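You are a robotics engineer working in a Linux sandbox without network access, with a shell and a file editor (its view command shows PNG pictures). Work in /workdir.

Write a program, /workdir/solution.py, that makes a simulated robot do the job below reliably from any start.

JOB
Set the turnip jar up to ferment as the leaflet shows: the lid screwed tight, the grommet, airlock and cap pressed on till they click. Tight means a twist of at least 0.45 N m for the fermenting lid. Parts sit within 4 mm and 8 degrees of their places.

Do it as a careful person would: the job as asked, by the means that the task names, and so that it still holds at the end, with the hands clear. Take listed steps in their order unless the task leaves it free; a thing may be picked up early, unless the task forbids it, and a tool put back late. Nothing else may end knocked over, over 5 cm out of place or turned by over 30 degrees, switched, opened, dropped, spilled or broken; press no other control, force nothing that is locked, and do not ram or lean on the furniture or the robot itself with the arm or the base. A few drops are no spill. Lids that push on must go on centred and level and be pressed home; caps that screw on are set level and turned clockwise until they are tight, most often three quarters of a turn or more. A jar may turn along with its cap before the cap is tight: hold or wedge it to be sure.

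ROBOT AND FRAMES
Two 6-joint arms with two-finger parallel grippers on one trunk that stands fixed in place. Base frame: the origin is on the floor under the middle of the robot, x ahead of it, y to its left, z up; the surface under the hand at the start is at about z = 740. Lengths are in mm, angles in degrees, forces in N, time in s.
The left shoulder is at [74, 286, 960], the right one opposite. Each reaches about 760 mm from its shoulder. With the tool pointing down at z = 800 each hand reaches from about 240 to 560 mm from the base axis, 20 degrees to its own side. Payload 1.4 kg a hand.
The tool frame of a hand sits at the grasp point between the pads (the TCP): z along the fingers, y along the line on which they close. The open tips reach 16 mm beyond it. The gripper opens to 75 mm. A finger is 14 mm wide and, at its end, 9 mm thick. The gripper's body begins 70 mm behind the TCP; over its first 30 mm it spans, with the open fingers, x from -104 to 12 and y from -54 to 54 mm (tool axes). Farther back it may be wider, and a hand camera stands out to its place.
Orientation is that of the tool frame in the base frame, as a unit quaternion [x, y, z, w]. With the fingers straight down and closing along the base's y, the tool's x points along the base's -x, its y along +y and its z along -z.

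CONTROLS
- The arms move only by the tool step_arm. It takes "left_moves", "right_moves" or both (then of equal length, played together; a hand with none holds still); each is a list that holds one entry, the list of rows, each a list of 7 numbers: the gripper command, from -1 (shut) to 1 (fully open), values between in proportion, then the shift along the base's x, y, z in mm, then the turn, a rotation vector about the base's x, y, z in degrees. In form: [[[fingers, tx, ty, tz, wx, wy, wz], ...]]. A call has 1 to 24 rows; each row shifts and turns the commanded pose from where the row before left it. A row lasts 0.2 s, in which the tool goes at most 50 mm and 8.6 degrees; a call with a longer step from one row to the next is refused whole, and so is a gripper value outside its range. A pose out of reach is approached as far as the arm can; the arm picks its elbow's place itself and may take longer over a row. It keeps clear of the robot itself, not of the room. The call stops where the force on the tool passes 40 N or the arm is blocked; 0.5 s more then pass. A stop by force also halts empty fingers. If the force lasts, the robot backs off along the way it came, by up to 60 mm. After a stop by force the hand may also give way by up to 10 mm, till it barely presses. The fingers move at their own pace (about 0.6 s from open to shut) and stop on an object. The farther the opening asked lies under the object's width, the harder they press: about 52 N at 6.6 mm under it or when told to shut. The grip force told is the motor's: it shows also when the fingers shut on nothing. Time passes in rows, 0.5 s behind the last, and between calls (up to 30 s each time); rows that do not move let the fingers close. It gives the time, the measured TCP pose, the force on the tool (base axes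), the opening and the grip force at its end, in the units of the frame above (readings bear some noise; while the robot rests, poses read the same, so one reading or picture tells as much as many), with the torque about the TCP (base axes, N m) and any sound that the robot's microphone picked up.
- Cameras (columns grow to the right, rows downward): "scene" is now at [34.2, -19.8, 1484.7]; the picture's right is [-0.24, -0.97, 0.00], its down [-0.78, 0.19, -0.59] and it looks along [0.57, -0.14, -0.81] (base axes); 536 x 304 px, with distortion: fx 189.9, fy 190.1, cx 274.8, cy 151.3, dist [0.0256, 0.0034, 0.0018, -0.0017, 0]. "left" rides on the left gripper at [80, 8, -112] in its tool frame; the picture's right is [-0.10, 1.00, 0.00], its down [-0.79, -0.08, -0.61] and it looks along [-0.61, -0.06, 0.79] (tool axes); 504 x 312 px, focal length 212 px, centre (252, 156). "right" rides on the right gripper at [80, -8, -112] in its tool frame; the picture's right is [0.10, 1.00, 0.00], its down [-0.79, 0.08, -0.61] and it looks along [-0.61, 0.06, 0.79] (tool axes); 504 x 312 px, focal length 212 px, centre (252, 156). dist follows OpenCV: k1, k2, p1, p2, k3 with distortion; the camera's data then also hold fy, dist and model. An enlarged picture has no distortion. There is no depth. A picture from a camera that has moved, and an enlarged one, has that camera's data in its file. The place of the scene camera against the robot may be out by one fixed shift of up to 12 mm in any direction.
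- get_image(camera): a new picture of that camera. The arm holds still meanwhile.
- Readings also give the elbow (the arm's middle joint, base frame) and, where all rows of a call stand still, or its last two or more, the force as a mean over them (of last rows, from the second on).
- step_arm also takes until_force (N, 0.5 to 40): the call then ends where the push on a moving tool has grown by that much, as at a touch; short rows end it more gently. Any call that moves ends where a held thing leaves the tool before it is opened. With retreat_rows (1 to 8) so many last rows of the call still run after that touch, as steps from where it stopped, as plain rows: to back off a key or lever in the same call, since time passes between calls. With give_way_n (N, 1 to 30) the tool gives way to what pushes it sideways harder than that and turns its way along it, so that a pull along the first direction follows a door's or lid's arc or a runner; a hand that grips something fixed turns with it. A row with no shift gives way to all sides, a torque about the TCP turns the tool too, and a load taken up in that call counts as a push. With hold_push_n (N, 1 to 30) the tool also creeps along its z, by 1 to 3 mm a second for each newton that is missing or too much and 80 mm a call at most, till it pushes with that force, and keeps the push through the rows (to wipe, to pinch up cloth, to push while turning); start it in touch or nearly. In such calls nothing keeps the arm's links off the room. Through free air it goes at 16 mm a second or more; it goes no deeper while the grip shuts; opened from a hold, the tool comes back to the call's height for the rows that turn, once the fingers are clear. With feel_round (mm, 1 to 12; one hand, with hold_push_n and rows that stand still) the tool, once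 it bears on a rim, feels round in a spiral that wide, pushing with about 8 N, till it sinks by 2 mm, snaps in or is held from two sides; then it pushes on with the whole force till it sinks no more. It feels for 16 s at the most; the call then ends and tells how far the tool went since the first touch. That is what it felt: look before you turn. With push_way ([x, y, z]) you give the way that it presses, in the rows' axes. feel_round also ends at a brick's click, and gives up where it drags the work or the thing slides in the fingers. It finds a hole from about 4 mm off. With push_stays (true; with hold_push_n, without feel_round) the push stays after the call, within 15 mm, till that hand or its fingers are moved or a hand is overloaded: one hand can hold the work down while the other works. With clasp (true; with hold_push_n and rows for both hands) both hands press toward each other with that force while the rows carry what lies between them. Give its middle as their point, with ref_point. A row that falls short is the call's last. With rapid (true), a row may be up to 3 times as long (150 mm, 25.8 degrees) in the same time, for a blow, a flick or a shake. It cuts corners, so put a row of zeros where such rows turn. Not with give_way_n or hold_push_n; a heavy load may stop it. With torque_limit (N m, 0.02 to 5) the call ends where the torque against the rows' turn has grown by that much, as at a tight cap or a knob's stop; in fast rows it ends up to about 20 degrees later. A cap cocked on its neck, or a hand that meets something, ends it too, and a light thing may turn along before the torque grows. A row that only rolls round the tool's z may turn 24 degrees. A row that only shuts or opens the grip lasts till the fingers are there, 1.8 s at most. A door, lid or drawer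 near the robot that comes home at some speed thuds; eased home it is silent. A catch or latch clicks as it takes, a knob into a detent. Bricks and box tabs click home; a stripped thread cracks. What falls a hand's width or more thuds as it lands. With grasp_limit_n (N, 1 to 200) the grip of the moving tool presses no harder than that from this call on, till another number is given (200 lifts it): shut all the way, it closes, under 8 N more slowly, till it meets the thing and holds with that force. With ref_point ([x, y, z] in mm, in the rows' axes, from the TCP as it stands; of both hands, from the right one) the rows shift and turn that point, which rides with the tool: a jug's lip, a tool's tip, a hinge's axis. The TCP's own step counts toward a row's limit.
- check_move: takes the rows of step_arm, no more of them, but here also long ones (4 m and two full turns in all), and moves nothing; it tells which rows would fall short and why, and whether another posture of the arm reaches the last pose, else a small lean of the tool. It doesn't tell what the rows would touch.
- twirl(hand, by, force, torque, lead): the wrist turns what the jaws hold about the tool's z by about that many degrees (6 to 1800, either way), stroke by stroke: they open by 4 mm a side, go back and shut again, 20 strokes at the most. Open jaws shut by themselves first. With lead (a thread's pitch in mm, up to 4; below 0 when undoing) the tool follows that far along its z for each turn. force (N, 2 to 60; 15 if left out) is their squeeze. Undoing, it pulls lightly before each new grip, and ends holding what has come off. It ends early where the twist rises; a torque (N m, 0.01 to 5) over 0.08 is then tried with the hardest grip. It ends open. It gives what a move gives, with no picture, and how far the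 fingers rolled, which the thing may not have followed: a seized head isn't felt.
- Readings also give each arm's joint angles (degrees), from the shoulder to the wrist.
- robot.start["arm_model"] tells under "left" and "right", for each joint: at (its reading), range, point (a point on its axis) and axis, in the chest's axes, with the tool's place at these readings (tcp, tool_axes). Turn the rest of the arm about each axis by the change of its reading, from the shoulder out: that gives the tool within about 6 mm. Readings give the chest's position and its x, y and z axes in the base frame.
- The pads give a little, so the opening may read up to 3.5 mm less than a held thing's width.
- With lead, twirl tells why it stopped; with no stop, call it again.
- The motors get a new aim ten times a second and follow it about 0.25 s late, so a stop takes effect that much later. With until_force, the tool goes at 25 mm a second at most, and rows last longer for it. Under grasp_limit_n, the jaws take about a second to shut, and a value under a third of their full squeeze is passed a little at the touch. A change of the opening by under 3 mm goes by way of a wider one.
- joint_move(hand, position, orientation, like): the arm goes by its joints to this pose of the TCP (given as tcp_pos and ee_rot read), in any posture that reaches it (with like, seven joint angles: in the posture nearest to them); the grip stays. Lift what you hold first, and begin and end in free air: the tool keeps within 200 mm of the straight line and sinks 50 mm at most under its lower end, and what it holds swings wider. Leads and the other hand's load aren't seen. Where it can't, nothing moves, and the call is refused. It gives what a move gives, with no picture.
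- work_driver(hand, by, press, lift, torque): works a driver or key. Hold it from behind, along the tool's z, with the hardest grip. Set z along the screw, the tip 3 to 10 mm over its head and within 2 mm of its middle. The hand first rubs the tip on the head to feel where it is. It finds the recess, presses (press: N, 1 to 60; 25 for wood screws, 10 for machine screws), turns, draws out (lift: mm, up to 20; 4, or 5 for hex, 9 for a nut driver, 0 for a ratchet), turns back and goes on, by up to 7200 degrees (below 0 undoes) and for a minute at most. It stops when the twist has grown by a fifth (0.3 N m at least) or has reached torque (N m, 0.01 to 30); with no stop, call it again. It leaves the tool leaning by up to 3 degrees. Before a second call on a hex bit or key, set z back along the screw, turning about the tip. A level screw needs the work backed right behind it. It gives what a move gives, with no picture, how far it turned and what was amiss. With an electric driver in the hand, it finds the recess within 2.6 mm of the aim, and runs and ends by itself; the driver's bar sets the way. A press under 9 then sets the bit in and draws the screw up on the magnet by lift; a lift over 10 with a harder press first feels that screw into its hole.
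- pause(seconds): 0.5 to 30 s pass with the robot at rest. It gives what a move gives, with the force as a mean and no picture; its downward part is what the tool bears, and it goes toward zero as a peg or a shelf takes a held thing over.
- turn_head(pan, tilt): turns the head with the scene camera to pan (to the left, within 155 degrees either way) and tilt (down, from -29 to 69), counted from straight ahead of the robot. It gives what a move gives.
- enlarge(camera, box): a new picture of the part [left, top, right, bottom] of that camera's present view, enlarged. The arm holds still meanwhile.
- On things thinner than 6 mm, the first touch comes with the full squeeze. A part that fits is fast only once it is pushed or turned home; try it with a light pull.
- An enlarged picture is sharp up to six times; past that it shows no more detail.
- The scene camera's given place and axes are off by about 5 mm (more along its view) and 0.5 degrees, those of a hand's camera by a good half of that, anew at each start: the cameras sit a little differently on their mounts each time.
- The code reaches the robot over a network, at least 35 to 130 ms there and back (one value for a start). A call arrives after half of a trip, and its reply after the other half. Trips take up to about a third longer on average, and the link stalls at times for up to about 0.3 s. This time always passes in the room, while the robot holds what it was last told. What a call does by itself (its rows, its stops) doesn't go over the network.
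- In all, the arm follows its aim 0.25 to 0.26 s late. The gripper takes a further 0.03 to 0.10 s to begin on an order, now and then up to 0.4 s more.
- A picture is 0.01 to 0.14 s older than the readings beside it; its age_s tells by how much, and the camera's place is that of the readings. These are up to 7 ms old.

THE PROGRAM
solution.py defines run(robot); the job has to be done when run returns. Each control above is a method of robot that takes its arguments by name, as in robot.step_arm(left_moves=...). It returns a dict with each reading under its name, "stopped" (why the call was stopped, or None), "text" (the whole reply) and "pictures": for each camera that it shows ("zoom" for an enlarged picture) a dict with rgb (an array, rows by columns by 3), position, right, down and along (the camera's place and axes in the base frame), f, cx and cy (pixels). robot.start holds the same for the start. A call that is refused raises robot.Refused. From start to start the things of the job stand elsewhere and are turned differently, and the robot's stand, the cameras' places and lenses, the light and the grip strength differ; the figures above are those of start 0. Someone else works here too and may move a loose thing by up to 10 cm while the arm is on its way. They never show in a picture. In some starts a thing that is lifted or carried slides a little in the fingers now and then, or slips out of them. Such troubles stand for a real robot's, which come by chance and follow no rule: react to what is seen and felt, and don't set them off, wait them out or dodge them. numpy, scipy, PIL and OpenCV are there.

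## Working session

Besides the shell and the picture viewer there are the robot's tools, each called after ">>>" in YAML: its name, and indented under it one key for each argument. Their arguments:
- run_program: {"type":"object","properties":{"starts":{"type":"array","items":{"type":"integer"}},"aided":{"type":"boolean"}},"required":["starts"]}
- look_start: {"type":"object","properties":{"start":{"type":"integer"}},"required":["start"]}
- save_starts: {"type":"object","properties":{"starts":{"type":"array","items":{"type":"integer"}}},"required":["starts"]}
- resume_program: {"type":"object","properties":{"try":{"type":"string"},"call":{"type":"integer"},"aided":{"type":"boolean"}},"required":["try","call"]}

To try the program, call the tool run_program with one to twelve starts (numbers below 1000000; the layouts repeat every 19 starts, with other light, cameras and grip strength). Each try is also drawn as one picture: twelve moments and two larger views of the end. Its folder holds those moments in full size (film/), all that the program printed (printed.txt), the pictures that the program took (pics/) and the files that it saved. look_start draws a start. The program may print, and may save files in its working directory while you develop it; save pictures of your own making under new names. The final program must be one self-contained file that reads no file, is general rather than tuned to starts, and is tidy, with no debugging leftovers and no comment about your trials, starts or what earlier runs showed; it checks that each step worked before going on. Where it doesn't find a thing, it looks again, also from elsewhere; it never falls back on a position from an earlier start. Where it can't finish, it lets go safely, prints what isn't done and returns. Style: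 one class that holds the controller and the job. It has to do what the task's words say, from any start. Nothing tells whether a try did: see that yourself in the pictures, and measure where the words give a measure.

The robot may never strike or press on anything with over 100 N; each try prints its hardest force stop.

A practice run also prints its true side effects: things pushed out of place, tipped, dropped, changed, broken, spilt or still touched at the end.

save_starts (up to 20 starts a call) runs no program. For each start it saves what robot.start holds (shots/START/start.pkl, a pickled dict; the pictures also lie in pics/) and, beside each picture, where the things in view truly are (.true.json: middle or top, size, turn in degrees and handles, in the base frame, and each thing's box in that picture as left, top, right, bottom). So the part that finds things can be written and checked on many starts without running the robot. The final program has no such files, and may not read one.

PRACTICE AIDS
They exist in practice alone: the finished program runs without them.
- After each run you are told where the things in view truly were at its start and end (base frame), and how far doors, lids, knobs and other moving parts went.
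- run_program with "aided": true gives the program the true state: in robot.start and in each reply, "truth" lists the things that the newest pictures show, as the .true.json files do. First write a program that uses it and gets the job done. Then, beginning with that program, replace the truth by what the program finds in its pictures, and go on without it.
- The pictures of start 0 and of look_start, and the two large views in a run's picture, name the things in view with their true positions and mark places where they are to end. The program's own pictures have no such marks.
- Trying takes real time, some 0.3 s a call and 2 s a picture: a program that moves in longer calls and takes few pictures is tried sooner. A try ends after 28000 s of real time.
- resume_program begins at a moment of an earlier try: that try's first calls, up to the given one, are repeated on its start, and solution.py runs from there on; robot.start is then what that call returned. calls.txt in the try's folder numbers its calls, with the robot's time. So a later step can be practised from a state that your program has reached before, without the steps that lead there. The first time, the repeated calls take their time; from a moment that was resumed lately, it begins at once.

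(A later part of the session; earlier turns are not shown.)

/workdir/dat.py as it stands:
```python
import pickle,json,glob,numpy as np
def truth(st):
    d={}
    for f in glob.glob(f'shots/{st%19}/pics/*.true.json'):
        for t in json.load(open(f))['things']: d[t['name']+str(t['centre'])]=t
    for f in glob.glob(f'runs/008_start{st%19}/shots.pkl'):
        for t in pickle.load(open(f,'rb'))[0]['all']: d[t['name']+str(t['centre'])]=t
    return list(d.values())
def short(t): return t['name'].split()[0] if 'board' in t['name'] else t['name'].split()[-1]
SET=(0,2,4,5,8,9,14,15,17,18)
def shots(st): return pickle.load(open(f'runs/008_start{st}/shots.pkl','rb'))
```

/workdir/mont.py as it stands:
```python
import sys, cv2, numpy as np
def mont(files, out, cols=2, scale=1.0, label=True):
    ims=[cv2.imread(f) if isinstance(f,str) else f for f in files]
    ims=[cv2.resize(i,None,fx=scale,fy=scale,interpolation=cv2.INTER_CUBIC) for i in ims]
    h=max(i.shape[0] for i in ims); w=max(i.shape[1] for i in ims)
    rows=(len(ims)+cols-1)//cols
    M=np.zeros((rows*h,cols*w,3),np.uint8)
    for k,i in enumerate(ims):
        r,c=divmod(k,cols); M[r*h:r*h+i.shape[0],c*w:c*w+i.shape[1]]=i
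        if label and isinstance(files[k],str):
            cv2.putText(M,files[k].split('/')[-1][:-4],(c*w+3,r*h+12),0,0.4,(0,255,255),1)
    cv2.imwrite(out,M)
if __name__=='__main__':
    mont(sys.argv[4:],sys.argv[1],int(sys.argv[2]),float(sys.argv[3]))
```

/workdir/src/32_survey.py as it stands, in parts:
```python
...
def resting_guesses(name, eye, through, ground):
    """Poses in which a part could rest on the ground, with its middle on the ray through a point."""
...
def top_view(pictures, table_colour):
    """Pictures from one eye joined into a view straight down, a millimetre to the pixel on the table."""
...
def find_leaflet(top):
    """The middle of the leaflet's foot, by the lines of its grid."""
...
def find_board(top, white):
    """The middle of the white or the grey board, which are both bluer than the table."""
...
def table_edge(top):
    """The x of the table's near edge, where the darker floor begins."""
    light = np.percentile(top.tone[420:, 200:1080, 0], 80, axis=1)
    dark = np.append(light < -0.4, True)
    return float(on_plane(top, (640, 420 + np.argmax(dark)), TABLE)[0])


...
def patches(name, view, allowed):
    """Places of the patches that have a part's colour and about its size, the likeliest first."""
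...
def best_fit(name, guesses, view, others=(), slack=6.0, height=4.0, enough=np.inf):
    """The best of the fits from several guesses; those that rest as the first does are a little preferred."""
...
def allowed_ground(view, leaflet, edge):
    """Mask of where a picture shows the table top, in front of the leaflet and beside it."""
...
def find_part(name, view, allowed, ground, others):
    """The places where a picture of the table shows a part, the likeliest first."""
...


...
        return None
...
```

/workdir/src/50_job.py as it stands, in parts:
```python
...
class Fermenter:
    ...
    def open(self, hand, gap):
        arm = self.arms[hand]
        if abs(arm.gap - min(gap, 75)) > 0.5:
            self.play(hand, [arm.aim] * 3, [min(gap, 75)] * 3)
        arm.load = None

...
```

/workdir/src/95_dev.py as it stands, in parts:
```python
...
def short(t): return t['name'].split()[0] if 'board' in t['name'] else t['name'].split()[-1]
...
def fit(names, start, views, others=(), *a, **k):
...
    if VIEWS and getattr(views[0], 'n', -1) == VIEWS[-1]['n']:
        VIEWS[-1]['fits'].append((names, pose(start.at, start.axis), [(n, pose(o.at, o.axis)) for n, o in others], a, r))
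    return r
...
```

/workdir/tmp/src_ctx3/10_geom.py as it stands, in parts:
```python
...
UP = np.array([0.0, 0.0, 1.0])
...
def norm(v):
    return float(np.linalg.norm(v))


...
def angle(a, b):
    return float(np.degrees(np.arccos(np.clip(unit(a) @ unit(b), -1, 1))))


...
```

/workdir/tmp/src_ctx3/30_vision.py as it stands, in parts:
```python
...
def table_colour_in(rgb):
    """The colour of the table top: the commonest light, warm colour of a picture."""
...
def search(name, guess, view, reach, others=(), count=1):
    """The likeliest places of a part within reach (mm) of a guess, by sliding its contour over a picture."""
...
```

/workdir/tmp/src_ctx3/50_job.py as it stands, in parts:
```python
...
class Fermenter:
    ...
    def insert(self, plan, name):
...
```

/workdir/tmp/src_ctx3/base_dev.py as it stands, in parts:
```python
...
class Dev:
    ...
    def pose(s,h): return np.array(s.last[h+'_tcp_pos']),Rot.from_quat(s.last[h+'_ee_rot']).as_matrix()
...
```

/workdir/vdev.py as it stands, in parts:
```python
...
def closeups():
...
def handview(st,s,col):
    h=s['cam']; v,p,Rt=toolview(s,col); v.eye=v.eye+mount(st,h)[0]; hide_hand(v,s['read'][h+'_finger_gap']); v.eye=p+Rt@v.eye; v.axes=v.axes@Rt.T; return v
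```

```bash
                        leaning = pose(spot, about(2, way) @ about(1, PARTS[name].lean) @ UP)
                        leaning.at[2] += spot[2] - ring_points(name, leaning)[:, 2].min()
                        found.append(Data(at=leaning, put=self.grips(name, leaning, but), again=again, risk=2.0))
        return found

    def choose(self, name, costs, but=None):
        """Of the grips that have these costs, the best for taking a part to the jar, by way of stopovers if need be."""
        seat = self.seat(name)
        seat.at = seat.at + PARTS[name].stop * UP
        there = self.grips(name, seat, but, fitting=True)
        onward, stopovers = [there.cost], []
        if (costs + there.cost).min() > 6.5:
            stopovers = self.stopovers(name, but)
            for _ in range(3):
                least = np.min(onward, axis=0)
                onward = [there.cost] + [7 + stop.risk + stop.put.cost + (stop.again.cost + least).min()
                                         for stop in stopovers]
        total = costs + np.array(onward)
        if not np.isfinite(total.min()):
            raise RuntimeError(f'no way to bring the {name} to the jar')
        goal, *grip = np.unravel_index(total.argmin(), total.shape)
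        grip, stop = tuple(grip), stopovers[goal - 1] if goal else Data(at=seat, put=there)
        hold, tilt = holds(name)[grip[1]], TILTS[grip[2]]
        return Data(grip=grip, hand=list(SIDES)[grip[0]], hold=hold, tilt=tilt, stopover=stop.at if goal else None,
                    cost=total.min(), axes_there=grip_on(stop.at, hold, stop.put.heading[grip], tilt)[1])

    def plan(self, thing, near=None):
        """How to grip a loose part; a hand that is near it already is preferred as it stands."""
        costs = self.grips(thing.name, thing, thing).all
        if near:
            agree = (frame(thing.axis) @ tool(*np.meshgrid(HEADINGS, TILTS)) * self.tool(near).axes).sum((-1, -2))
            costs[list(SIDES).index(near)] += np.minimum(2 * (3 - agree), 1.0) - 1.5
        plan = self.choose(thing.name, costs.min(-1), thing)
        plan.axes = grip_on(thing, plan.hold, HEADINGS[costs[plan.grip].argmin()], plan.tilt)[1]
        return plan

    def plan_onward(self, hand):
        """Where to take the part that a hand holds, as it sits in the fingers."""
        load = self.arms[hand].load
        ways = np.array(holds(load.name))
        costs = np.full((2, len(ways), len(TILTS)), np.inf)
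        hold = np.linalg.norm(ways - [(PAD - load.at) @ load.axis, -load.at[1]], axis=1).argmin()
        off = abs(wrap(TILTS - heading_of(-load.axis[[2, 0]])))
        costs[list(SIDES).index(hand), hold, off < 8] = off[off < 8] / 3
        return self.choose(load.name, costs)

''')
i=s.index("    # ------------------------------------------------------------ fetching")
s=s[:i]+open('/dev/stdin').read() if False else s[:i]
open(p,'w').write(s)

p='src/40_arm.py'; s=open(p).read()
sub("CLICK = 28.0\nTIGHT = 0.9\n","CLICK = 26.0\nSNUG, TIGHT = 0.2, 0.9\nTHREAD = 620.0\n")
sub("(18.5, 14.0)","(20.0, 14.0)")
sub('''def rise_over(name, at, hold):''','''def on_jar(at):
    return at.at[2] > TABLE + 90


def rise_over(name, at, hold):''')
open(p,'w').write(s)

p='src/20_shapes.py'; s=open(p).read()
sub("ramp(v - u, 0.68, 0.9)","ramp(v - u, 0.4, 0.75)")
sub("'cup': 198.5, 'bell': 210.0, 'cap': 227.5","'cup': 199.7, 'bell': 206.0, 'cap': 229.0")
open(p,'w').write(s)

p='src/32_survey.py'; s=open(p).read()
s+='''

def hollowness(bell, view, end):
    """How much darker the middle of one end of the bell is than its rim."""
    circle = np.array([level(heading) for heading in range(0, 360, 15)]) @ frame(end).T
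    rings = bell.at + SHAPES['bell'].height / 2 * end + np.array([2.5, 5.0, 7.0, 9.7])[:, None, None] * circle
    blue = sample(view.rgb[..., 2], project(view, rings))
    return 1 - np.percentile(blue[:3], 25) / np.median(blue[3])


def closed_end_of(bell, view):
    """The way that the bell's closed end points, if the picture shows one of its ends well enough."""
    end = bell.axis * np.sign((view.eye - bell.at) @ bell.axis)
    if angle(view.eye - bell.at - SHAPES['bell'].height / 2 * end, end) > 58:
        return None
    return -end if hollowness(bell, view, end) > 0.35 else end
'''
open(p,'w').write(s)
P
cat > src/52_job.py <<'P'
    # ------------------------------------------------------------ fetching a part

    def locate(self, name):
        """The loose part of this kind that is easiest to take."""
        if all(thing.name != name for thing in self.things):
            self.seek([name])
        found = [thing for thing in self.things if thing.name == name]
        if not found:
            raise RuntimeError(f'the {name} is not to be seen')
        if len(found) > 1:
            return min(found, key=lambda thing: self.grips(name, thing, thing).cost.min() - 100 * on_jar(thing))
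        return found[0]

    def fetch(self, name):
        """Pick up a part of this kind. Returns the hand that holds it."""
        thing, near = self.locate(name), None
        for _ in range(6):
            if not thing.sure:
                hand = self.vantage(thing.at, lambda sight: 15 * abs(abs(sight @ thing.axis) - 0.8))
                thing, near = self.inspect(hand, thing), None
                continue
            plan = self.plan(thing, near)
            hand, rise = plan.hand, rise_over(name, thing, plan.hold)
            at = tool_at(thing, plan.hold, plan.axes)
            if hand == near and norm(self.tool(hand).at - at) < rise + 75:
                self.pick(thing, plan)
                return hand
            self.park(OTHER[hand])
            self.open(hand, 75)
            ways = np.array([(rise + up) * UP - back * plan.axes[:, 2] for back, up in ((45, 5), (25, 20), (0, 8))])
            postures = inverse(hand, at + ways, plan.axes, self.cameras[hand].error)
            postures = postures[np.isfinite(strain(postures))]
            self.travel(hand, postures[np.argmax(np.minimum(self.room(hand, postures), 12))])
            thing, near = self.inspect(hand, thing), hand
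        raise RuntimeError(f'no settled view of the {name}')

    def pick(self, thing, plan):
        name, hand, part = thing.name, plan.hand, PARTS[thing.name]
        axes, rise = plan.axes, rise_over(thing.name, thing, plan.hold)
        self.open(hand, part.width + 18)
        self.travel(hand, self.solve(hand, tool_at(thing, plan.hold, axes) + (rise + 6) * UP, axes))
        self.ease(hand, tool_at(thing, plan.hold, axes) + rise * UP, axes, 1.6)
        before = thing.axis
        if self.inspect(hand, thing, anew=False) is not thing:
            raise RuntimeError(f'the {name} has moved')
        axes = turn(swing(before, thing.axis)) @ axes
        self.ease(hand, tool_at(thing, plan.hold, axes) + 5 * UP, axes)
        self.ease(hand, tool_at(thing, plan.hold, axes), axes, 2.0, free=False)
        self.grasp(hand, thing, part.width, plan.hold[1])
        self.forget(thing)
        self.shift(hand, (45 + on_jar(thing) * part.meet / 2) * UP, 0.4)
        self.check_load(hand)

    def grasp(self, hand, thing, width, aside=0.0, fixed=False):
        """Shut the fingers on a thing, which they centre between them. A fixed one is not to be lifted."""
        here = self.tool(hand)
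        self.shut(hand, width)
        x, _, z = (thing.at - here.at) @ here.axes
        self.arms[hand].load = Data(name=thing.name, at=np.array([x, -aside, z]), axis=thing.axis @ here.axes,
                                    fixed=fixed)

    def holding(self, hand, goal, axes):
        """Place and axes, near these, of the tool that brings the part in its fingers to a pose."""
        load = self.arms[hand].load
        axes = turn(swing(axes @ load.axis, goal.axis)) @ axes
        return goal.at - axes @ load.at, axes

    def put_down(self, hand, goal, axes):
        name = self.arms[hand].load.name
        at, axes = self.holding(hand, goal, axes)
        self.travel(hand, self.solve(hand, at + 30 * UP, axes))
        self.ease(hand, at + 8 * UP, axes)
        self.ease(hand, at - 1.5 * UP, axes, 2.0, free=False)
        thing = self.new_thing(name, self.load_pose(hand))
        thing.sure = True
        self.open(hand, PARTS[name].width + 16)
        self.things.append(thing)
        self.shift(hand, (rise_over(name, thing, (0, 0)) + 20) * UP, 0.3)

    # ------------------------------------------------------------ fitting a part

    def seat(self, name):
        """The pose that a part has in its place."""
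        if name == 'weight':
            follower = self.fitted[0]
            return pose(follower.at + (14 * len(self.fitted) - 27) * follower.axis, follower.axis)
        under = self.under(name)
        return stacked([under.name, name], under)[1][1]

    def under(self, name):
        """What a part is lined up with."""
        place = {'weight': 0, 'grommet': 4, 'cup': 4, 'bell': 6, 'cap': 6}.get(name)
        return self.jar if place is None else self.fitted[place]

    def sight_jar(self, hand):
        """Find the jar anew, by the plainest thing that is fixed to it."""
        mark = self.fitted[min(len(self.fitted) - 1, 4)] if len(self.fitted) > 3 else self.jar
        others = self.others(mark)
        for reach in (25.0, 120.0):
            view = self.look(hand, around(mark.name, mark, reach))
            if mark is self.jar:
                seen = find_jar(view, mark, reach, others=others)
            else:
                seen = fit(mark.name, search(mark.name, mark, view, reach)[0], [view], others, 7.0, 2.0, (20, 20, 3))
            if seen.score > 0.55 and seen.seen > 0.3:
                self.move_jar(seen.at - mark.at)
                return
        raise RuntimeError('the jar is not where it was seen')

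    def refit(self, view, thing, others=()):
        """Bring the place of the jar, or of a part on it, up to date from a close picture."""
        loose = thing.name in ('follower', 'cup')
        seen, others = thing, [*self.others(thing), *others]
        for slack in (5.0, 2.0):
            seen = fit(thing.name, seen, [view], others, slack, 2.0 if loose else 0.7, (3.0, 3.0, 1.0))
        if seen.score < 0.4:
            return False
        if loose:
            thing.at, thing.axis = seen.at, seen.axis
        else:
            self.move_jar(seen.at - thing.at)
        return True

    def check_seat(self, hand, under):
        """Look closely at what a part goes on."""
        if not self.refit(self.look(hand, around(under.name, under, 7.0)), under):
            raise RuntimeError(f'the {under.name} is not where it was seen')

    def bring_over(self, hand, axes, meet):
        """Hold the part just over its seat, lined up by the camera. Returns the tool's pose with the part home."""
        name = self.arms[hand].load.name
        at, axes = self.holding(hand, self.seat(name), axes)
        back = unit((axes[:, 0] - axes[:, 2]) * [1, 1, 0])
        ways = [(meet + 35) * UP + 35 * back + side * axes[:, 1] for side in (-85, 85, -50, 50)]
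        postures = inverse(hand, at + ways, axes, self.cameras[hand].error)
        self.travel(hand, postures[np.argmin(strain(postures) + [0, 0, 3, 3])])
        self.sight_jar(hand)
        at, axes = self.holding(hand, self.seat(name), axes)
        self.travel(hand, self.solve(hand, at + (meet + 20) * UP, axes))
        for _ in range(3):
            self.ease(hand, at + (meet + 9) * UP, axes, 2.0)
            self.check_load(hand)
            self.check_seat(hand, self.under(name))
            at, axes = self.holding(hand, self.seat(name), axes)
            if norm((self.tool(hand).at - at)[:2]) < 4 and self.height_over(hand, at) > meet + 1:
                return at, axes
        raise RuntimeError(f'the {name} does not line up')

    def pushing(self, hand, postures, forces):
        """What to tell the arm, so that the part in its fingers pushes down with these forces in these postures."""
        error, point = self.cameras[hand].error, self.arms[hand].load.at
        return np.array([q + lean_on(hand, q, error, point, -force * UP) for q, force in zip(postures, forces)])

    def lean(self, hand, at, axes, before, force, radius=0.0, rows=4):
        """Change the tool's downward push at this pose, and feel round in a spiral."""
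        rising = int(abs(force - before) / 3) + 1
        forces = np.append(np.linspace(before, force, rising + 1)[1:], np.full(rows, force))
        shares = np.append(np.zeros(rising), np.arange(1, rows + 1) / rows)
        spiral = [radius * min(2 * share, 1, 8 * (1 - share)) * level(900 * share) for share in shares]
        path = self.pushing(hand, self.solve(hand, at + np.array(spiral), axes), forces)
        self.play(hand, self.tremble(hand, path, 2, 1.1), bearing=True)

    def height_over(self, hand, at):
        return float(self.tool(hand).at[2] - at[2])

    def enter(self, hand, at, axes, meet):
        """Feel the part into the mouth of its seat. Tells whether it has sunk in."""
        self.ease(hand, at + (meet + 4) * UP, axes, 2.0, within=1.5)
        self.play(hand, self.tremble(hand, self.line(hand, at + max(meet - 9, 0) * UP, axes, 1.5), 3))
        for radius in (2.5, 4.5):
            height = self.height_over(hand, at)
            if height < meet - 5:
                break
            self.lean(hand, at + (height - 1) * UP, axes, 1.5, 3.0, radius, 18)
        return self.height_over(hand, at) < meet - 5

    def clicked(self):
        return 'snap' in self.heard or 'click' in self.heard

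    def press(self, hand, at, axes, most):
        """Press the part down ever harder, till it clicks or the force is reached."""
        before = 0.0
        for force in np.append(np.arange(3.0, most, 3.0), most):
            self.lean(hand, at, axes, before, force)
            before = force
            if self.clicked():
                break
        self.lean(hand, at + (self.height_over(hand, at) + 0.35 * before) * UP, axes, before, 0.0, rows=1)

    def press_home(self, hand, at, axes):
        """Press the part till it clicks; failing that, with the fingers higher up, where they cannot be in the way."""
        load = self.arms[hand].load
        self.press(hand, at, axes, CLICK)
        pad = (PAD - load.at) @ load.axis + SHAPES[load.name].height / 2
        higher = PARTS[load.name].levels[0] + 2 - pad
        if not self.clicked() and self.height_over(hand, at) < max(higher, 0) + 5:
            part = Data(name=load.name, at=self.seat(load.name).at, axis=UP)
            self.open(hand, PARTS[load.name].width + 10)
            self.ease(hand, at + (higher + 2) * UP, axes, 2.0, within=1.5)
            self.grasp(hand, part, PARTS[load.name].width, fixed=True)
            self.press(hand, at + (higher + 2) * UP, axes, CLICK)

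    def insert(self, hand, axes):
        """Put the part that a hand holds in its place, let go of it, and see that it sits there."""
        load = self.arms[hand].load
        name, part = load.name, PARTS[load.name]
        lower = 14 * (len(self.fitted) - 1) if name == 'weight' else 0
        meet, stop, self.heard = part.meet - lower, part.stop - lower, ''
        at, axes = self.bring_over(hand, axes, meet)
        if name == 'bell':
            stop = max(stop, self.fitted[6].at[2] + SHAPES['cup'].height / 2 + TIP + 5 - (at + axes @ PAD)[2])
            self.ease(hand, at + (meet + 4) * UP, axes, 2.0, within=1.5)
        elif not self.enter(hand, at, axes, meet) and name in ('follower', 'weight', 'lid', 'cup'):
            raise RuntimeError(f'the {name} does not go in')
        load.fixed = True
        if name == 'weight':
            at[:2] += (self.jar.at - self.seat(name).at)[:2]
        if part.press == CLICK:
            self.press_home(hand, at, axes)
        elif part.press:
            self.play(hand, self.tremble(hand, self.line(hand, at + stop * UP, axes, 2.5), 5))
            self.press(hand, at + stop * UP, axes, part.press)
        else:
            self.ease(hand, at + stop * UP, axes, 2.5, within=1.2)
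        self.open(hand, part.width + (3.5 if name == 'weight' else 14))
        if name == 'weight':
            self.open(hand, part.width - 18)
        self.shift(hand, (meet - stop + 35) * UP, 0.3)
        self.confirm(hand, name, meet)

    def confirm(self, hand, name, meet):
        """Count a part as fitted, unless it is seen to stand too high or askew, or has not clicked."""
        part, under, seat = PARTS[name], self.under(name), self.seat(name)
        view = self.look(hand, np.vstack([around(name, seat, 12.0), around(name, pose(seat.at + meet * UP), 4.0)]))
        self.refit(view, under, [(name, seat)])
        seat = self.seat(name)
        seat.at = seat.at + (name == 'lid') * part.stop * UP
        seen, high = (fit(name, pose(seat.at + up * UP), [view], self.others(), 7.0, 6.0, (5.0, 5.0, 8.0))
                      for up in (0, 0.75 * meet))
        seen = high if high.score > max(seen.score + 0.1, 0.6) else seen
        amiss = seen.score > 0.6 and (seen.at[2] - seat.at[2] > part.play or angle(seen.axis, UP) > 1.5 * part.play)
        if not self.clicked() if part.press == CLICK else amiss:
            self.things.append(self.new_thing(name, seen))
            raise RuntimeError(f'the {name} has not gone home')
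        self.fitted.append(Data(name=name, at=seen.at if name == 'follower' and seen.score > 0.5 else seat.at, axis=UP))

    def centre_follower(self):
        """The follower slides about in the jar: take it by its stem and bring it to the middle."""
        follower = self.fitted[0]
        for _ in range(3):
            hand = self.vantage(follower.at + 20 * UP, lambda sight: 10 * (1 + sight[:, 2]), (190.0, 230.0))
            self.sight_jar(hand)
            view = self.look(hand, around('follower', follower, 16.0))
            if not (self.refit(view, self.jar) and self.refit(view, follower)):
                raise RuntimeError('the follower is not to be seen in the jar')
            if norm((follower.at - self.jar.at)[:2]) < 2.2:
                break
            grips = self.grips('follower', pose(follower.at), fitting=True)
            h, k = np.unravel_index(grips.cost[:, 0].argmin(), grips.cost[:, 0].shape)
            hand, grip = list(SIDES)[h], ((21.0, 0.0), grips.heading[h, 0, k], TILTS[k])
            self.park(OTHER[hand])
            self.open(hand, 30)
            at, axes = grip_on(pose(follower.at), *grip)
            self.travel(hand, self.solve(hand, at + 40 * UP, axes))
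            self.ease(hand, at + 22 * UP, axes, 2.0)
            self.check_seat(hand, self.jar)
            self.check_seat(hand, follower)
            self.ease(hand, *grip_on(pose(follower.at), *grip), 2.5, within=2.0)
            self.grasp(hand, follower, PARTS['follower'].width, fixed=True)
            follower.at[:2] = self.jar.at[:2]
            self.ease(hand, *self.holding(hand, pose(follower.at), axes), 1.0, within=0.8)
            self.open(hand, 30)
            self.shift(hand, 45 * UP, 0.3)
        self.centred = True

    # ------------------------------------------------------------ screwing the lid on

    def stroke_range(self, hand):
        """The cost of a hand's turning the lid, its tilt, and the heading from which and how far it can turn it."""
        lid = self.fitted[4]
        costs = self.grips('lid', pose(lid.at), lid, fitting=True).all[list(SIDES).index(hand), 0]
        usable = np.isfinite(costs) & (costs < costs.min() + 1.5) & (TILTS[:, None] > 10)
        k = np.argmax(usable.sum(1) - np.minimum(costs.min(1), 99))
        first = last = costs[k].argmin()
        while usable[k, (first + 1) % len(HEADINGS)] and first - last < 10:
            first += 1
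        while usable[k, last - 1] and first - last < 11:
            last -= 1
        return Data(cost=costs[k].min() + 60 / (first - last) if first > last else np.inf, tilt=TILTS[k],
                    first=10.0 * first - 180, span=10.0 * (first - last))

    def stroke(self, hand, way, degrees, force, step, enough):
        """Grip the lid's knob and turn it clockwise, pushing down, till the twist is enough.

        Returns how far it has turned, and the twist after each step.
        """
        if not np.isfinite(way.cost):
            raise RuntimeError(f'the {hand} hand cannot turn the lid')
        lid, hold = self.fitted[4], holds('lid')[0]
        self.open(hand, 72)
        at, axes = grip_on(pose(lid.at), hold, way.first, way.tilt)
        self.travel(hand, self.solve(hand, at + 30 * UP, axes))
        self.ease(hand, at + 16 * UP, axes, 2.0)
        view = self.look(hand, around('lid', lid, 10.0))
        seen = fit('lid', lid, [view], (), 8.0, 2.0, (8.0, 8.0, 4.0))
        seen = fit('lid', seen, [view], (), 2.0, 2.0, 3.0)
        if seen.score < 0.45:
            raise RuntimeError('the lid is not where it was seen')
        self.move_jar((seen.at - lid.at) * [1, 1, 0])
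        lid.at = seen.at
        self.ease(hand, *grip_on(pose(lid.at), hold, way.first, way.tilt), 2.0, free=False)
        self.grasp(hand, lid, PARTS['lid'].width, fixed=True)
        here = self.tool(hand)
        swung = lambda by: (lid.at + about(2, -by) @ (here.at - lid.at), about(2, -by) @ here.axes)
        self.lean(hand, *swung(0), 0.0, force, rows=1)
        turned, twists = 0.0, [0.0]
        while turned < degrees and twists[-1] < enough(twists):
            angles = np.linspace(turned, min(turned + step(twists[-1]), degrees), int(step(twists[-1]) / 5) + 2)[1:]
            postures = [self.solve(hand, *swung(by)) for by in angles]
            self.play(hand, self.pushing(hand, postures, [force] * len(angles)), bearing=True)
            turned = angles[-1]
            twists.append(self.now[hand + '_moment'][2])
        turned = -turn_of(self.tool(hand).axes @ here.axes.T)[2]
        self.lean(hand, *swung(turned), force, 0.0, rows=1)
        self.open(hand, 72)
        self.shift(hand, 35 * UP, 0.5)
        return turned, twists[1:]

    def run_down(self):
        """Turn the lid down its thread till it is snug. The push on the lid keeps the jar from turning so far."""
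        ways = {hand: self.stroke_range(hand) for hand in SIDES}
        hand = min(SIDES, key=lambda hand: ways[hand].cost + self.arms[hand].parked)
        self.park(OTHER[hand])
        running = []
        snug = lambda twists: SNUG + (np.median(running + twists[1:-1]) if len(running + twists) > 2 else SNUG)
        while self.to_run_down > 0:
            degrees = min(ways[hand].span, self.to_run_down + 10)
            turned, twists = self.stroke(hand, ways[hand], degrees, 20.0, lambda twist: 25.0, snug)
            self.to_run_down = 0 if twists[-1] >= snug([0.0] + twists) else self.to_run_down - max(turned, 10)
            running += twists

    def handle_grip(self, heading, aslant, tilt):
        axes = tool(heading + 180 + aslant, tilt)
        return self.jar.at + 86 * level(heading) - axes @ (PAD - [0, 0, 6]), axes

    def plan_hold(self):
        """Which hand is to hold the jar's handle, how, and how far the jar must be turned for it first."""
        options = []
        slants, tilts = (each.ravel() for each in np.meshgrid(np.arange(-40, 41, 10.0), np.arange(40, 71, 10.0)))
        loose = np.vstack([[0, 0, 0], *(ring_points(thing.name, thing) for thing in self.things)])
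        for by in range(0, 360, 10):
            heading = self.handle - by
            if by and distance_to([handle_block(self.jar, heading - 15)], loose).min() < 5:
                break
            for hand, side in SIDES.items():
                error, (at, axes) = self.cameras[hand].error, self.handle_grip(heading, slants, tilts)
                postures, backed = (inverse(hand, at - back * axes[..., 2], axes, error) for back in (0, 45))
                cost = (strain(postures) + strain(backed)) / 2 + (slants / 30) ** 2 + (by > 0) * (2 + by / 60)
                cost[abs(wrap(side * (heading + slants) - 110)) > 50] = np.inf
                for k in np.flatnonzero(np.isfinite(cost)):
                    room = clearances(forward(hand, np.array([postures[k], backed[k]]), error), hand_balls(44),
                                      self.obstacles(hand, 'handle')).min()
                    if room > 6:
                        options.append(Data(cost=cost[k] + 3 * ramp(room, 18, 4) ** 2, hand=hand, by=by,
                                            aslant=slants[k], tilt=tilts[k]))
        if not options:
            raise RuntimeError('no hand can hold the jar')
        return min(options, key=lambda option: option.cost)

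    def hold_handle(self, hold):
        hand = hold.hand
        self.open(hand, 44)
        at, axes = self.handle_grip(self.handle, hold.aslant, hold.tilt)
        self.travel(hand, self.solve(hand, at - 45 * axes[:, 2], axes))
        self.ease(hand, at, axes, free=False)
        self.shut(hand, 13.0)

    def tighten(self):
        """Twist the lid tight while the other hand holds the jar by its handle."""
        hold = self.plan_hold()
        hand = OTHER[hold.hand]
        if hold.by:
            way = self.stroke_range(hand)
            self.handle -= self.stroke(hand, way, min(hold.by + 5, way.span), 3.0, lambda twist: 50.0,
                                       lambda twists: TIGHT)[0]
            return
        self.hold_handle(hold)
        way = self.stroke_range(hand)
        for _ in range(4):
            twists = self.stroke(hand, way, min(way.span, 60), 16.0, lambda twist: 8.0 if twist < 0.3 else 4.0,
                                 lambda twists: TIGHT)[1]
            self.tight = twists[-1] >= TIGHT
            if self.tight:
                break
        self.open(hold.hand, 44)
        self.shift(hold.hand, -50 * self.tool(hold.hand).axes[:, 2], 0.4)

    # ------------------------------------------------------------ the job

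    def prepare(self):
        """Map the table and get to know both arms."""
        self.call('turn_head', pan=0, tilt=60)
        for hand in SIDES:
            self.park(hand)
        self.snap('scene')
        self.survey()
        for hand in SIDES:
            if hand not in self.calibrated:
                self.calibrate(hand)
                self.park(hand)
        self.seek(PARTS)

    def step(self, after_trouble):
        """Do the next thing that is to be done."""
        done = len(self.fitted)
        if len(self.calibrated) < 2:
            return self.prepare()
        if after_trouble:
            self.survey()
        if done == 3 and not self.centred:
            return self.centre_follower()
        if done == 5 and self.to_run_down > 0:
            return self.run_down()
        if not after_trouble:
            self.survey()
        if done == 5 and not self.tight:
            return self.tighten()
        hand = next((hand for hand in SIDES if self.arms[hand].load), None) or self.fetch(ORDER[done])
        plan = self.plan_onward(hand)
        if plan.stopover:
            return self.put_down(hand, plan.stopover, plan.axes_there)
        return self.insert(hand, plan.axes_there)

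    def draw_back(self):
        """After a trouble: stop pushing, let go of all but a part that is being carried, and lift the hands."""
        for hand, arm in self.arms.items():
            if not arm.parked:
                self.play(hand, self.tremble(hand, self.joints(hand)[None], 4), bearing=True)
                arm.aim = self.joints(hand)
                if not arm.load or arm.load.fixed or self.gap(hand) < PARTS[arm.load.name].width - 6:
                    self.open(hand, max(arm.gap, self.gap(hand) + (3.5 if 52 < self.gap(hand) < 56 else 14)))
                self.shift(hand, 50 * UP, 0.3)

    def give_up(self):
        """Put down what is held, and take the hands away."""
        self.draw_back()
        for hand, arm in self.arms.items():
            if arm.load:
                name, axes = arm.load.name, self.tool(hand).axes
                spot = min(self.free_spots(name, None), key=lambda spot: norm(spot - self.tool(hand).at))
                axes = tool(heading_of(spot - [60, 300 * SIDES[hand], 0]), 20)
                goal = pose(spot, axes @ arm.load.axis)
                goal.at[2] += spot[2] - ring_points(name, goal)[:, 2].min()
                self.put_down(hand, goal, axes)
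            self.park(hand)

    def attempt(self, action, *arguments):
        """Tells whether an action went through."""
        try:
            action(*arguments)
        except (RuntimeError, ValueError, IndexError, cv2.error, self.robot.Refused) as trouble:
            print('Trouble:', trouble)
            return False
        return True

    def work(self):
        troubles, went_well = 0, True
        for _ in range(80):
            done = len(self.fitted)
            if done == len(ORDER) or troubles == 8:
                break
            went_well = self.attempt(self.step, not went_well)
            troubles = 0 if len(self.fitted) > done else troubles + (not went_well)
            if not went_well:
                self.attempt(self.draw_back)
        self.attempt(self.give_up)
        undone = ORDER[len(self.fitted):] + ['tightening the lid'] * (not self.tight)
        print('Not done: ' + ', '.join(undone) if undone else 'The jar is set up.')


def run(robot):
    Fermenter(robot).work()
P
python - <<'P'
p='/workdir/src/40_arm.py'; s=open(p).read()
a=s.index("def handling("); b=s.index("TILTS = ")
s=s[:a]+'''def handling(width, levels, meet, lean, stop=0.0, press=0.0, aside=0.0, tilt=55.0, play=6.0):
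    """How a part is gripped and put on.

    The pads close on a width, aside from the axis, at one of these levels over the part's foot (the
    first is the best for fitting it), with the tool tilted no more than so. The part meets the jar
    so far above its seat, and is let go at stop above it or pressed home with a force; it may then
    seem to stand too high by its play. Let go with no more than this lean, it lands upright.
    """
    return Data(width=width, levels=levels, meet=meet, lean=lean, stop=stop, press=press, aside=aside, tilt=tilt,
                play=play)


CLICK = 26.0
SNUG, TIGHT = 0.2, 0.9
THREAD = 620.0
PARTS = {
    'follower': handling(12.0, (37.0, 28.0), meet=52.0, lean=45.0, press=1.0, play=8.0),
    'weight': handling(54.0, (7.5,), meet=45.0, lean=45.0, stop=36.0, play=9.0),
    'gasket': handling(10.0, (7.5,), meet=7.5, lean=65.0, press=4.0, aside=40.0, play=2.5),
    'lid': handling(52.0, (29.0,), meet=16.0, lean=45.0, stop=6.4, press=4.0, play=3.5),
    'grommet': handling(26.0, (20.0, 14.0), meet=11.0, lean=12.0, press=CLICK),
    'cup': handling(36.0, (40.0,), meet=19.0, lean=0.0, press=CLICK, tilt=70.0),
    'bell': handling(21.0, (30.0, 17.0), meet=45.0, lean=15.0, stop=19.0, tilt=95.0, play=9.0),
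    'cap': handling(42.0, (7.5,), meet=12.0, lean=45.0, press=CLICK),
}
'''+s[b:]
a=s.index("def grip_on("); b=s.index("def on_jar")
s=s[:a]+'''def tool_at(at, hold, axes):
    """Place of the tool that holds a part so, with these axes."""
    return at.at + hold[0] * at.axis + hold[1] * axes[..., 1] - axes @ PAD


def grip_on(at, hold, heading, tilt):
    """Place and axes of the tool that holds a part so; heading and tilt count from the part's axis."""
    axes = frame(at.axis) @ tool(heading, tilt)
    return tool_at(at, hold, axes), axes


'''+s[b:]
open(p,'w').write(s)
P
cat > src/95_dev.py <<'P'


# ================================================================ DEV HARNESS (not in final)
import pickle, time, traceback, zlib, base64, builtins
np.set_printoptions(precision=1, suppress=True, linewidth=200)
LOG, VIEWS, TROUBLES = [], [], []
DEV = Data(bot=None, n=0, t0=time.process_time(), last=None, out=None, fits=[])
def short(t): return t['name'].split()[0] if 'board' in t['name'] else t['name'].split()[-1]
def true_of(name, at):
    c = [t for t in (DEV.bot.now.get('truth') or []) if short(t) == name]
    if not c: return None
    t = min(c, key=lambda t: norm(at - t['centre']))
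    return Data(at=np.array(t['centre']) + (21.5 * level(t['yaw']) if name == 'jar' else 0), tilt=t['tilt'], yaw=t['yaw'])
def say(*a): builtins.print(f"[{DEV.n}]", *a, file=DEV.out, flush=True)
def print(*a):
    say('>>', *a); TROUBLES.append(f"{DEV.n}:" + ' '.join(map(str, a)).replace('Trouble: ', '').replace('the ', '')[:60])
def versus(name, at):
    t = true_of(name, at.at)
    return f'{at.at} T{angle(at.axis, UP):.1f}' + (f' err{at.at - t.at} T{t.tilt} y{t.yaw:.0f}' if t else '')
def wrap_method(name, after, before=None):
    old = getattr(Fermenter, name)
    def new(self, *a, **k):
        if before: before(self, *a, **k)
        try:
            r = old(self, *a, **k)
        except Exception as e:
            if not getattr(e, 'told', 0):
                e.told = 1; say('RAISE', name, repr(e)[:150], sc())
                if not isinstance(e, RuntimeError): say(traceback.format_exc()[-700:])
            raise
        after(self, r, *a, **k); return r
    setattr(Fermenter, name, new)
def a_call(self, r, control, **k):
    DEV.n += 1
    slim = dict(r, pictures={c: {a: b for a, b in p.items() if a != 'rgb'} for c, p in r.get('pictures', {}).items()})
    LOG.append((control, k, slim))
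    if r.get('stopped'): say('STOPPED', r['stopped'][:150])
    if r.get('heard'): say('HEARD', r['heard'])
wrap_method('call', a_call)
def a_look(self, v, name, *a, **k):
    v.n = DEV.n; DEV.fits = []
    VIEWS.append(dict(n=DEV.n, camera=name, eye=v.eye, axes=v.axes, colour=self.cameras[name].colour, hidden=zlib.compress(np.uint8(v.hidden).tobytes()), fits=[]))
wrap_method('look', a_look)
_fit = fit
def fit(names, start, views, others=(), *a, **k):
    r = _fit(names, start, views, others, *a, **k); DEV.last = (names, r, views[0], others); DEV.fits.append(r)
    if VIEWS and getattr(views[0], 'n', -1) == VIEWS[-1]['n']:
        VIEWS[-1]['fits'].append((names, pose(start.at, start.axis), [(n, pose(o.at, o.axis)) for n, o in others], a, r))
    return r
_hollow = hollowness
def hollowness(bell, view, end):
    r = _hollow(bell, view, end); say('hollow %.2f' % r, 'end', end, 'at %.0f' % angle(view.eye - bell.at, end)); return r
def sc(f=None): f = f or (DEV.last and DEV.last[1]); return 'sc%.2f/%.2f' % (f.score, f.seen) if f else ''
def yaws(self): return [(short(x), x['centre'][2], x['yaw']) for x in self.now.get('truth') or [] if short(x) in ('lid', 'jar')]
def checkpoint(self, *a):
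    state = {k: v for k, v in vars(self).items() if k not in ('robot', 'now')}
    pickle.dump(state, open(f'state_{DEV.n:03d}.pkl', 'wb'))
    say('--- step', len(self.fitted), ORDER[len(self.fitted)], '%.0fs' % self.now['time_s'], 'cpu%.0f' % (time.process_time() - DEV.t0))
def listing(s): return ' '.join(t.name[:3] + ('' if t.axis[2] > .9 else '_T%.0f' % angle(t.axis, UP)) for t in s.things)
wrap_method('step', lambda *a: None, checkpoint)
wrap_method('survey', lambda s, r: say('survey', listing(s), 'jar', s.jar.at, s.handle))
wrap_method('seek', lambda s, r, n: say('seek', listing(s)))
wrap_method('calibrate', lambda s, r, h: say('calib', h, s.cameras[h].error[:9], s.cameras[h].shift, s.arms[h].friction * 10, len(s.sightings)))
wrap_method('inspect', lambda s, r, h, t, **k: say('inspect', t.name, sc(), versus(t.name, r)))
def a_load(s, r, h):
    l = s.arms[h].load
    say('load', sc(max(DEV.fits, key=lambda f: f.evidence)), 'n%d gap' % len(DEV.fits), s.gap(h), l.at, 'phi%.0f' % heading_of(-l.axis[[2, 0]]), versus(l.name, s.load_pose(h)))
wrap_method('check_load', a_load)
wrap_method('refit', lambda s, r, v, t, *a: say('refit', t.name, sc(), versus(t.name, DEV.last[1]), (t.at - s.jar.at)[:2] if t.name == 'follower' else ''))
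wrap_method('sight_jar', lambda s, r, h: say('sight', DEV.last[0], sc(), versus(DEV.last[0], DEV.last[1])))
def hd(axes): return heading_of(-axes[:, 0] + axes[:, 2])
def plan_text(r): return f'{r.hand} {np.array(r.hold)} tilt{r.tilt:.0f} cost{r.cost:.1f} to hd{hd(r.axes_there):.0f} ' + (f'STOPOVER {r.stopover.at} {r.stopover.axis}' if r.stopover else '')
wrap_method('pick', lambda *a: None, lambda s, t, r: say('pick', t.name, 'hd%.0f' % hd(r.axes), plan_text(r)))
wrap_method('plan_onward', lambda s, r, h: say('onward', plan_text(r)))
wrap_method('vantage', lambda s, r, *a: say('vantage', r, s.tool(r).at))
wrap_method('enter', lambda s, r, h, at, axes, meet: say('enter', r, s.tool(h).at - at, meet))
def a_lean(s, r, h, at, axes, before, force, radius=0.0, rows=4):
    if rows > 1: say('  lean', force, radius or '', s.tool(h).at - at, s.now[h + '_force'], versus(s.arms[h].load.name, s.load_pose(h)))
wrap_method('lean', a_lean)
def b_confirm(s, h, name, meet): DEV.seat = name
def a_confirm(s, r, h, name, meet):
    f, g = DEV.fits[-2:]; p = s.fitted.pop(); seat = s.seat(name); s.fitted.append(p)
    say('confirm', name, sc(f), 'off', f.at - seat.at, versus(name, f), 'high', sc(g), g.at - seat.at)
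wrap_method('confirm', a_confirm)
wrap_method('stroke', lambda s, r, h, way, *a: say('stroke', h, 'first%.0f span%.0f tilt%.0f' % (way.first, way.span, way.tilt), 'turned%.0f' % r[0], r[1], yaws(s)))
wrap_method('plan_hold', lambda s, r: say('hold', {k: (v if k == 'hand' else round(float(v), 1)) for k, v in vars(r).items()}))
wrap_method('hold_handle', lambda s, r, h: say('handle gap', s.gap(h.hand), yaws(s)))
wrap_method('attempt', lambda *a: None)
RESUME = None
def run(robot):
    DEV.out = open('dev.txt', 'w')
    DEV.bot = b = Fermenter(robot)
    if RESUME:
        DEV.n = RESUME[0]
        vars(b).update(pickle.loads(zlib.decompress(base64.b64decode(RESUME[1]))))
        for h in SIDES:
            b.play(h, b.tremble(h, b.arms[h].aim[None])); off = b.joints(h) - b.arms[h].aim
            if abs(off).max() > 1: say('RESYNC', h, off)
            b.arms[h].aim = b.joints(h)
    try:
        globals().get('experiment', Fermenter.work)(b)
    except Exception:
        builtins.print(traceback.format_exc()[-900:])
    finally:
        say('END cpu%.0f' % (time.process_time() - DEV.t0))
        builtins.print(' | '.join(TROUBLES)[-400:])
        pickle.dump(dict(log=LOG, views=VIEWS, first=RESUME[0] if RESUME else 0), open('log.pkl', 'wb'))
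P
./build.sh; python -m pyflakes solution.py 2>&1 | head; cat tmp/s1.py | head -50
```

```text
2142 solution.py
python3.13: No module named pyflakes
import sys; sys.path.insert(0,'/workdir')
from vdev import *
exec(open('src/32_survey.py').read())
ims=[]
for st in SET:
    S=shots(st); col=table_colour_in(S[2]['rgb']); t0=time.time(); top=top_view([S[i] for i in (2,1,3,5,4,6,7)],col); t1=time.time()
    L=find_leaflet(top); W=find_board(top,True); G=find_board(top,False); e=table_edge(top); t2=time.time()
    T={short(t):t for t in truth(st)}; sh=(G.at-T['grey']['centre'])*[1,1,0]
    al=allowed_ground(top,L,e)
    px=patches('turnips',top,al,745)[0]; j=find_jar(top,pose(on_plane(top,px,793)+[0,0,22]),30); hd=find_handle(top,j)
    print(st,'W',(W.at-T['white']['centre']-sh)[:2],round(e),'jar %.2f'%j.score,j.at-T['jar']['centre']-21.5*level(T['jar']['yaw'])-sh,round(wrap(hd[0]-T['jar']['yaw']-180)),round(hd[1],3))
    im=np.uint8(np.clip(top.rgb[...,::-1]*[130,160,190],0,255)).copy()
    cv2.polylines(im,[np.int32(project(top,leaflet_points(np.array([-210,210,210,-210]),np.array([0,0,300,300]))@L.axes.T+L.at))],True,(0,0,255),2)
    tu=stacked(['jar','turnips'],j)[1]; fill(top,al,ring_points(*tu,2),0.)
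    gr=lambda p:740+8*any((abs((p-B.at)@B.axes)[:2]<[130,120]).all() for B in (W,G))
    out=''
    for n in list(SHAPES)[2:]:
        t1=time.time(); F=find_part(n,top,al,(lambda p:756.) if n=='gasket' else gr,[tu]); out+=f' {n[:3]}:'
        for f in F:
            t=min([t for t in truth(st) if short(t)==n],key=lambda t:norm(f.at-t['centre'])); d=norm((f.at-t['centre']-sh)[:2])
            out+=f"[{f.merit:.2f} d{d:.0f}"+(f" T{angle(f.axis,UP):.0f}/{t['tilt']}" if abs(angle(f.axis,UP)-t['tilt'])>12 else '')+']'
            for q in edges_in_view(n,f,top).pixels: cv2.circle(im,tuple(np.int32(q)),1,(0,255,255))
    print('   ',out,round(time.time()-t2,1))
    ims.append(im)
mont(ims[:9],'tmp/a.png',3,0.4)
```

```bash
cd /workdir && cat > tmp/b3.py <<'P'
import sys; sys.path.insert(0,'/workdir')
from vdev import *
exec(open('src/32_survey.py').read())
for st in SET:
    S=shots(st); col=table_colour_in(S[2]['rgb']); top=top_view([S[i] for i in (2,1,3,5,4,6,7)],col)
    L=find_leaflet(top); W=find_board(top,True); G=find_board(top,False); e=table_edge(top)
    T={short(t):t for t in truth(st)}; sh=(G.at-T['grey']['centre'])*[1,1,0]
    al=allowed_ground(top,L,e)
    gr=lambda p:740+8*any((abs((p-B.at)@B.axes)[:2]<[130,120]).all() for B in (W,G))
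    F=find_part('bell',top,al,gr,[])
    print(st,len(patches('bell',top,al)),[(round(f.merit,2),round(norm((f.at-T['bell']['centre']-sh)[:2])),round(angle(f.axis,UP))) for f in F],T['bell']['tilt'])
for st,name,s,col,t in closeups():
    if name=='bell' and st!=9:
        v=handview(st,s,col); g=search('bell',pose(t['centre']),v,40)[0]
        sp=patches('bell',v,1-v.hidden)
        f=best_fit('bell',[g]+resting_guesses('bell',v.eye,sp[0] if sp else g.at,t['centre'][2]-(17 if t['tilt']<45 else 10.5)),v,(),5.,12.); f=fit('bell',f,[v],(),1.5,10.,10.)
        end=f.axis*np.sign((v.eye-f.at)@f.axis)
        print(st,t['tilt'],t['yaw'],'sc%.2f'%f.score,f.axis,'hollow %.2f at %.0f'%(hollowness(f,v,end),angle(v.eye-f.at-17*end,end)),closed_end_of(f,v))
P
python tmp/b3.py
```

```text
0 2 [(0.42, 2, 167)] 0
2 2 [(0.58, 4, 0)] 0
4 2 [(0.71, 0, 88)] 90
5 1 [(0.56, 2, 1)] 0
8 2 [(0.54, 2, 0)] 0
9 2 [(0.0, 33, 56)] 0
14 1 [(0.71, 2, 88)] 90
15 2 [(0.66, 8, 0)] 0
17 2 [(0.6, 8, 89)] 90
18 1 [(0.61, 5, 0)] 0
0 0 97.0 sc0.61 [0.01 0.02 1.  ] hollow -0.02 at 37 [0.01 0.02 1.  ]
2 0 7.0 sc0.57 [0.03 0.04 1.  ] hollow 0.06 at 29 [0.03 0.04 1.  ]
4 90 87.0 sc0.80 [-0.99  0.01 -0.12] hollow -0.01 at 71 None
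5 0 25.0 sc0.95 [0.03 0.03 1.  ] hollow -0.06 at 27 [0.03 0.03 1.  ]
8 0 -34.0 sc0.73 [ 0.   -0.03  1.  ] hollow 0.02 at 37 [ 0.   -0.03  1.  ]
14 90 91.0 sc0.71 [-1.   -0.01 -0.07] hollow 0.14 at 76 None
15 0 -25.0 sc0.84 [-0.05  0.09  0.99] hollow -0.05 at 43 [-0.05  0.09  0.99]
17 90 -96.0 sc0.57 [ 0.13  0.99 -0.02] hollow -0.01 at 90 None
18 0 -115.0 sc0.90 [-0.04 -0.02  1.  ] hollow -0.04 at 40 [-0.04 -0.02  1.  ]
6 0 129.0 sc0.59 [ 0.04 -0.    1.  ] hollow -0.06 at 35 [ 0.04 -0.    1.  ]
6 0 129.0 sc0.66 [0.03 0.02 1.  ] hollow 0.06 at 58 [0.03 0.02 1.  ]
```

```bash
cd /workdir
cat > tmp/b4.py <<'P'
import sys; sys.path.insert(0,'/workdir')
from vdev import *
exec(open('src/32_survey.py').read())
for st,name,s,col,t in closeups():
    if name=='bell' and st==17:
        v=handview(st,s,col)
        for ax in ([1,0,0],[-1,0,0]):
            g=search('bell',pose(t['centre'],ax),v,40)[0]; f=fit('bell',g,[v],(),5.,15.,(30,30,6)); f=fit('bell',f,[v],(),1.5,10.,10.)
            end=f.axis*np.sign((v.eye-f.at)@f.axis)
            print('sc%.2f'%f.score,f.axis,'hollow %.2f at %.0f'%(hollowness(f,v,end),angle(v.eye-f.at-17*end,end)),closed_end_of(f,v))
P
python tmp/b4.py
```

```text
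sc0.63 [ 0.99 -0.09  0.05] hollow 0.53 at 35 [ 0.99 -0.09  0.05]
sc0.40 [-0.99  0.1  -0.14] hollow 0.13 at 41 [-0.99  0.1  -0.14]
```

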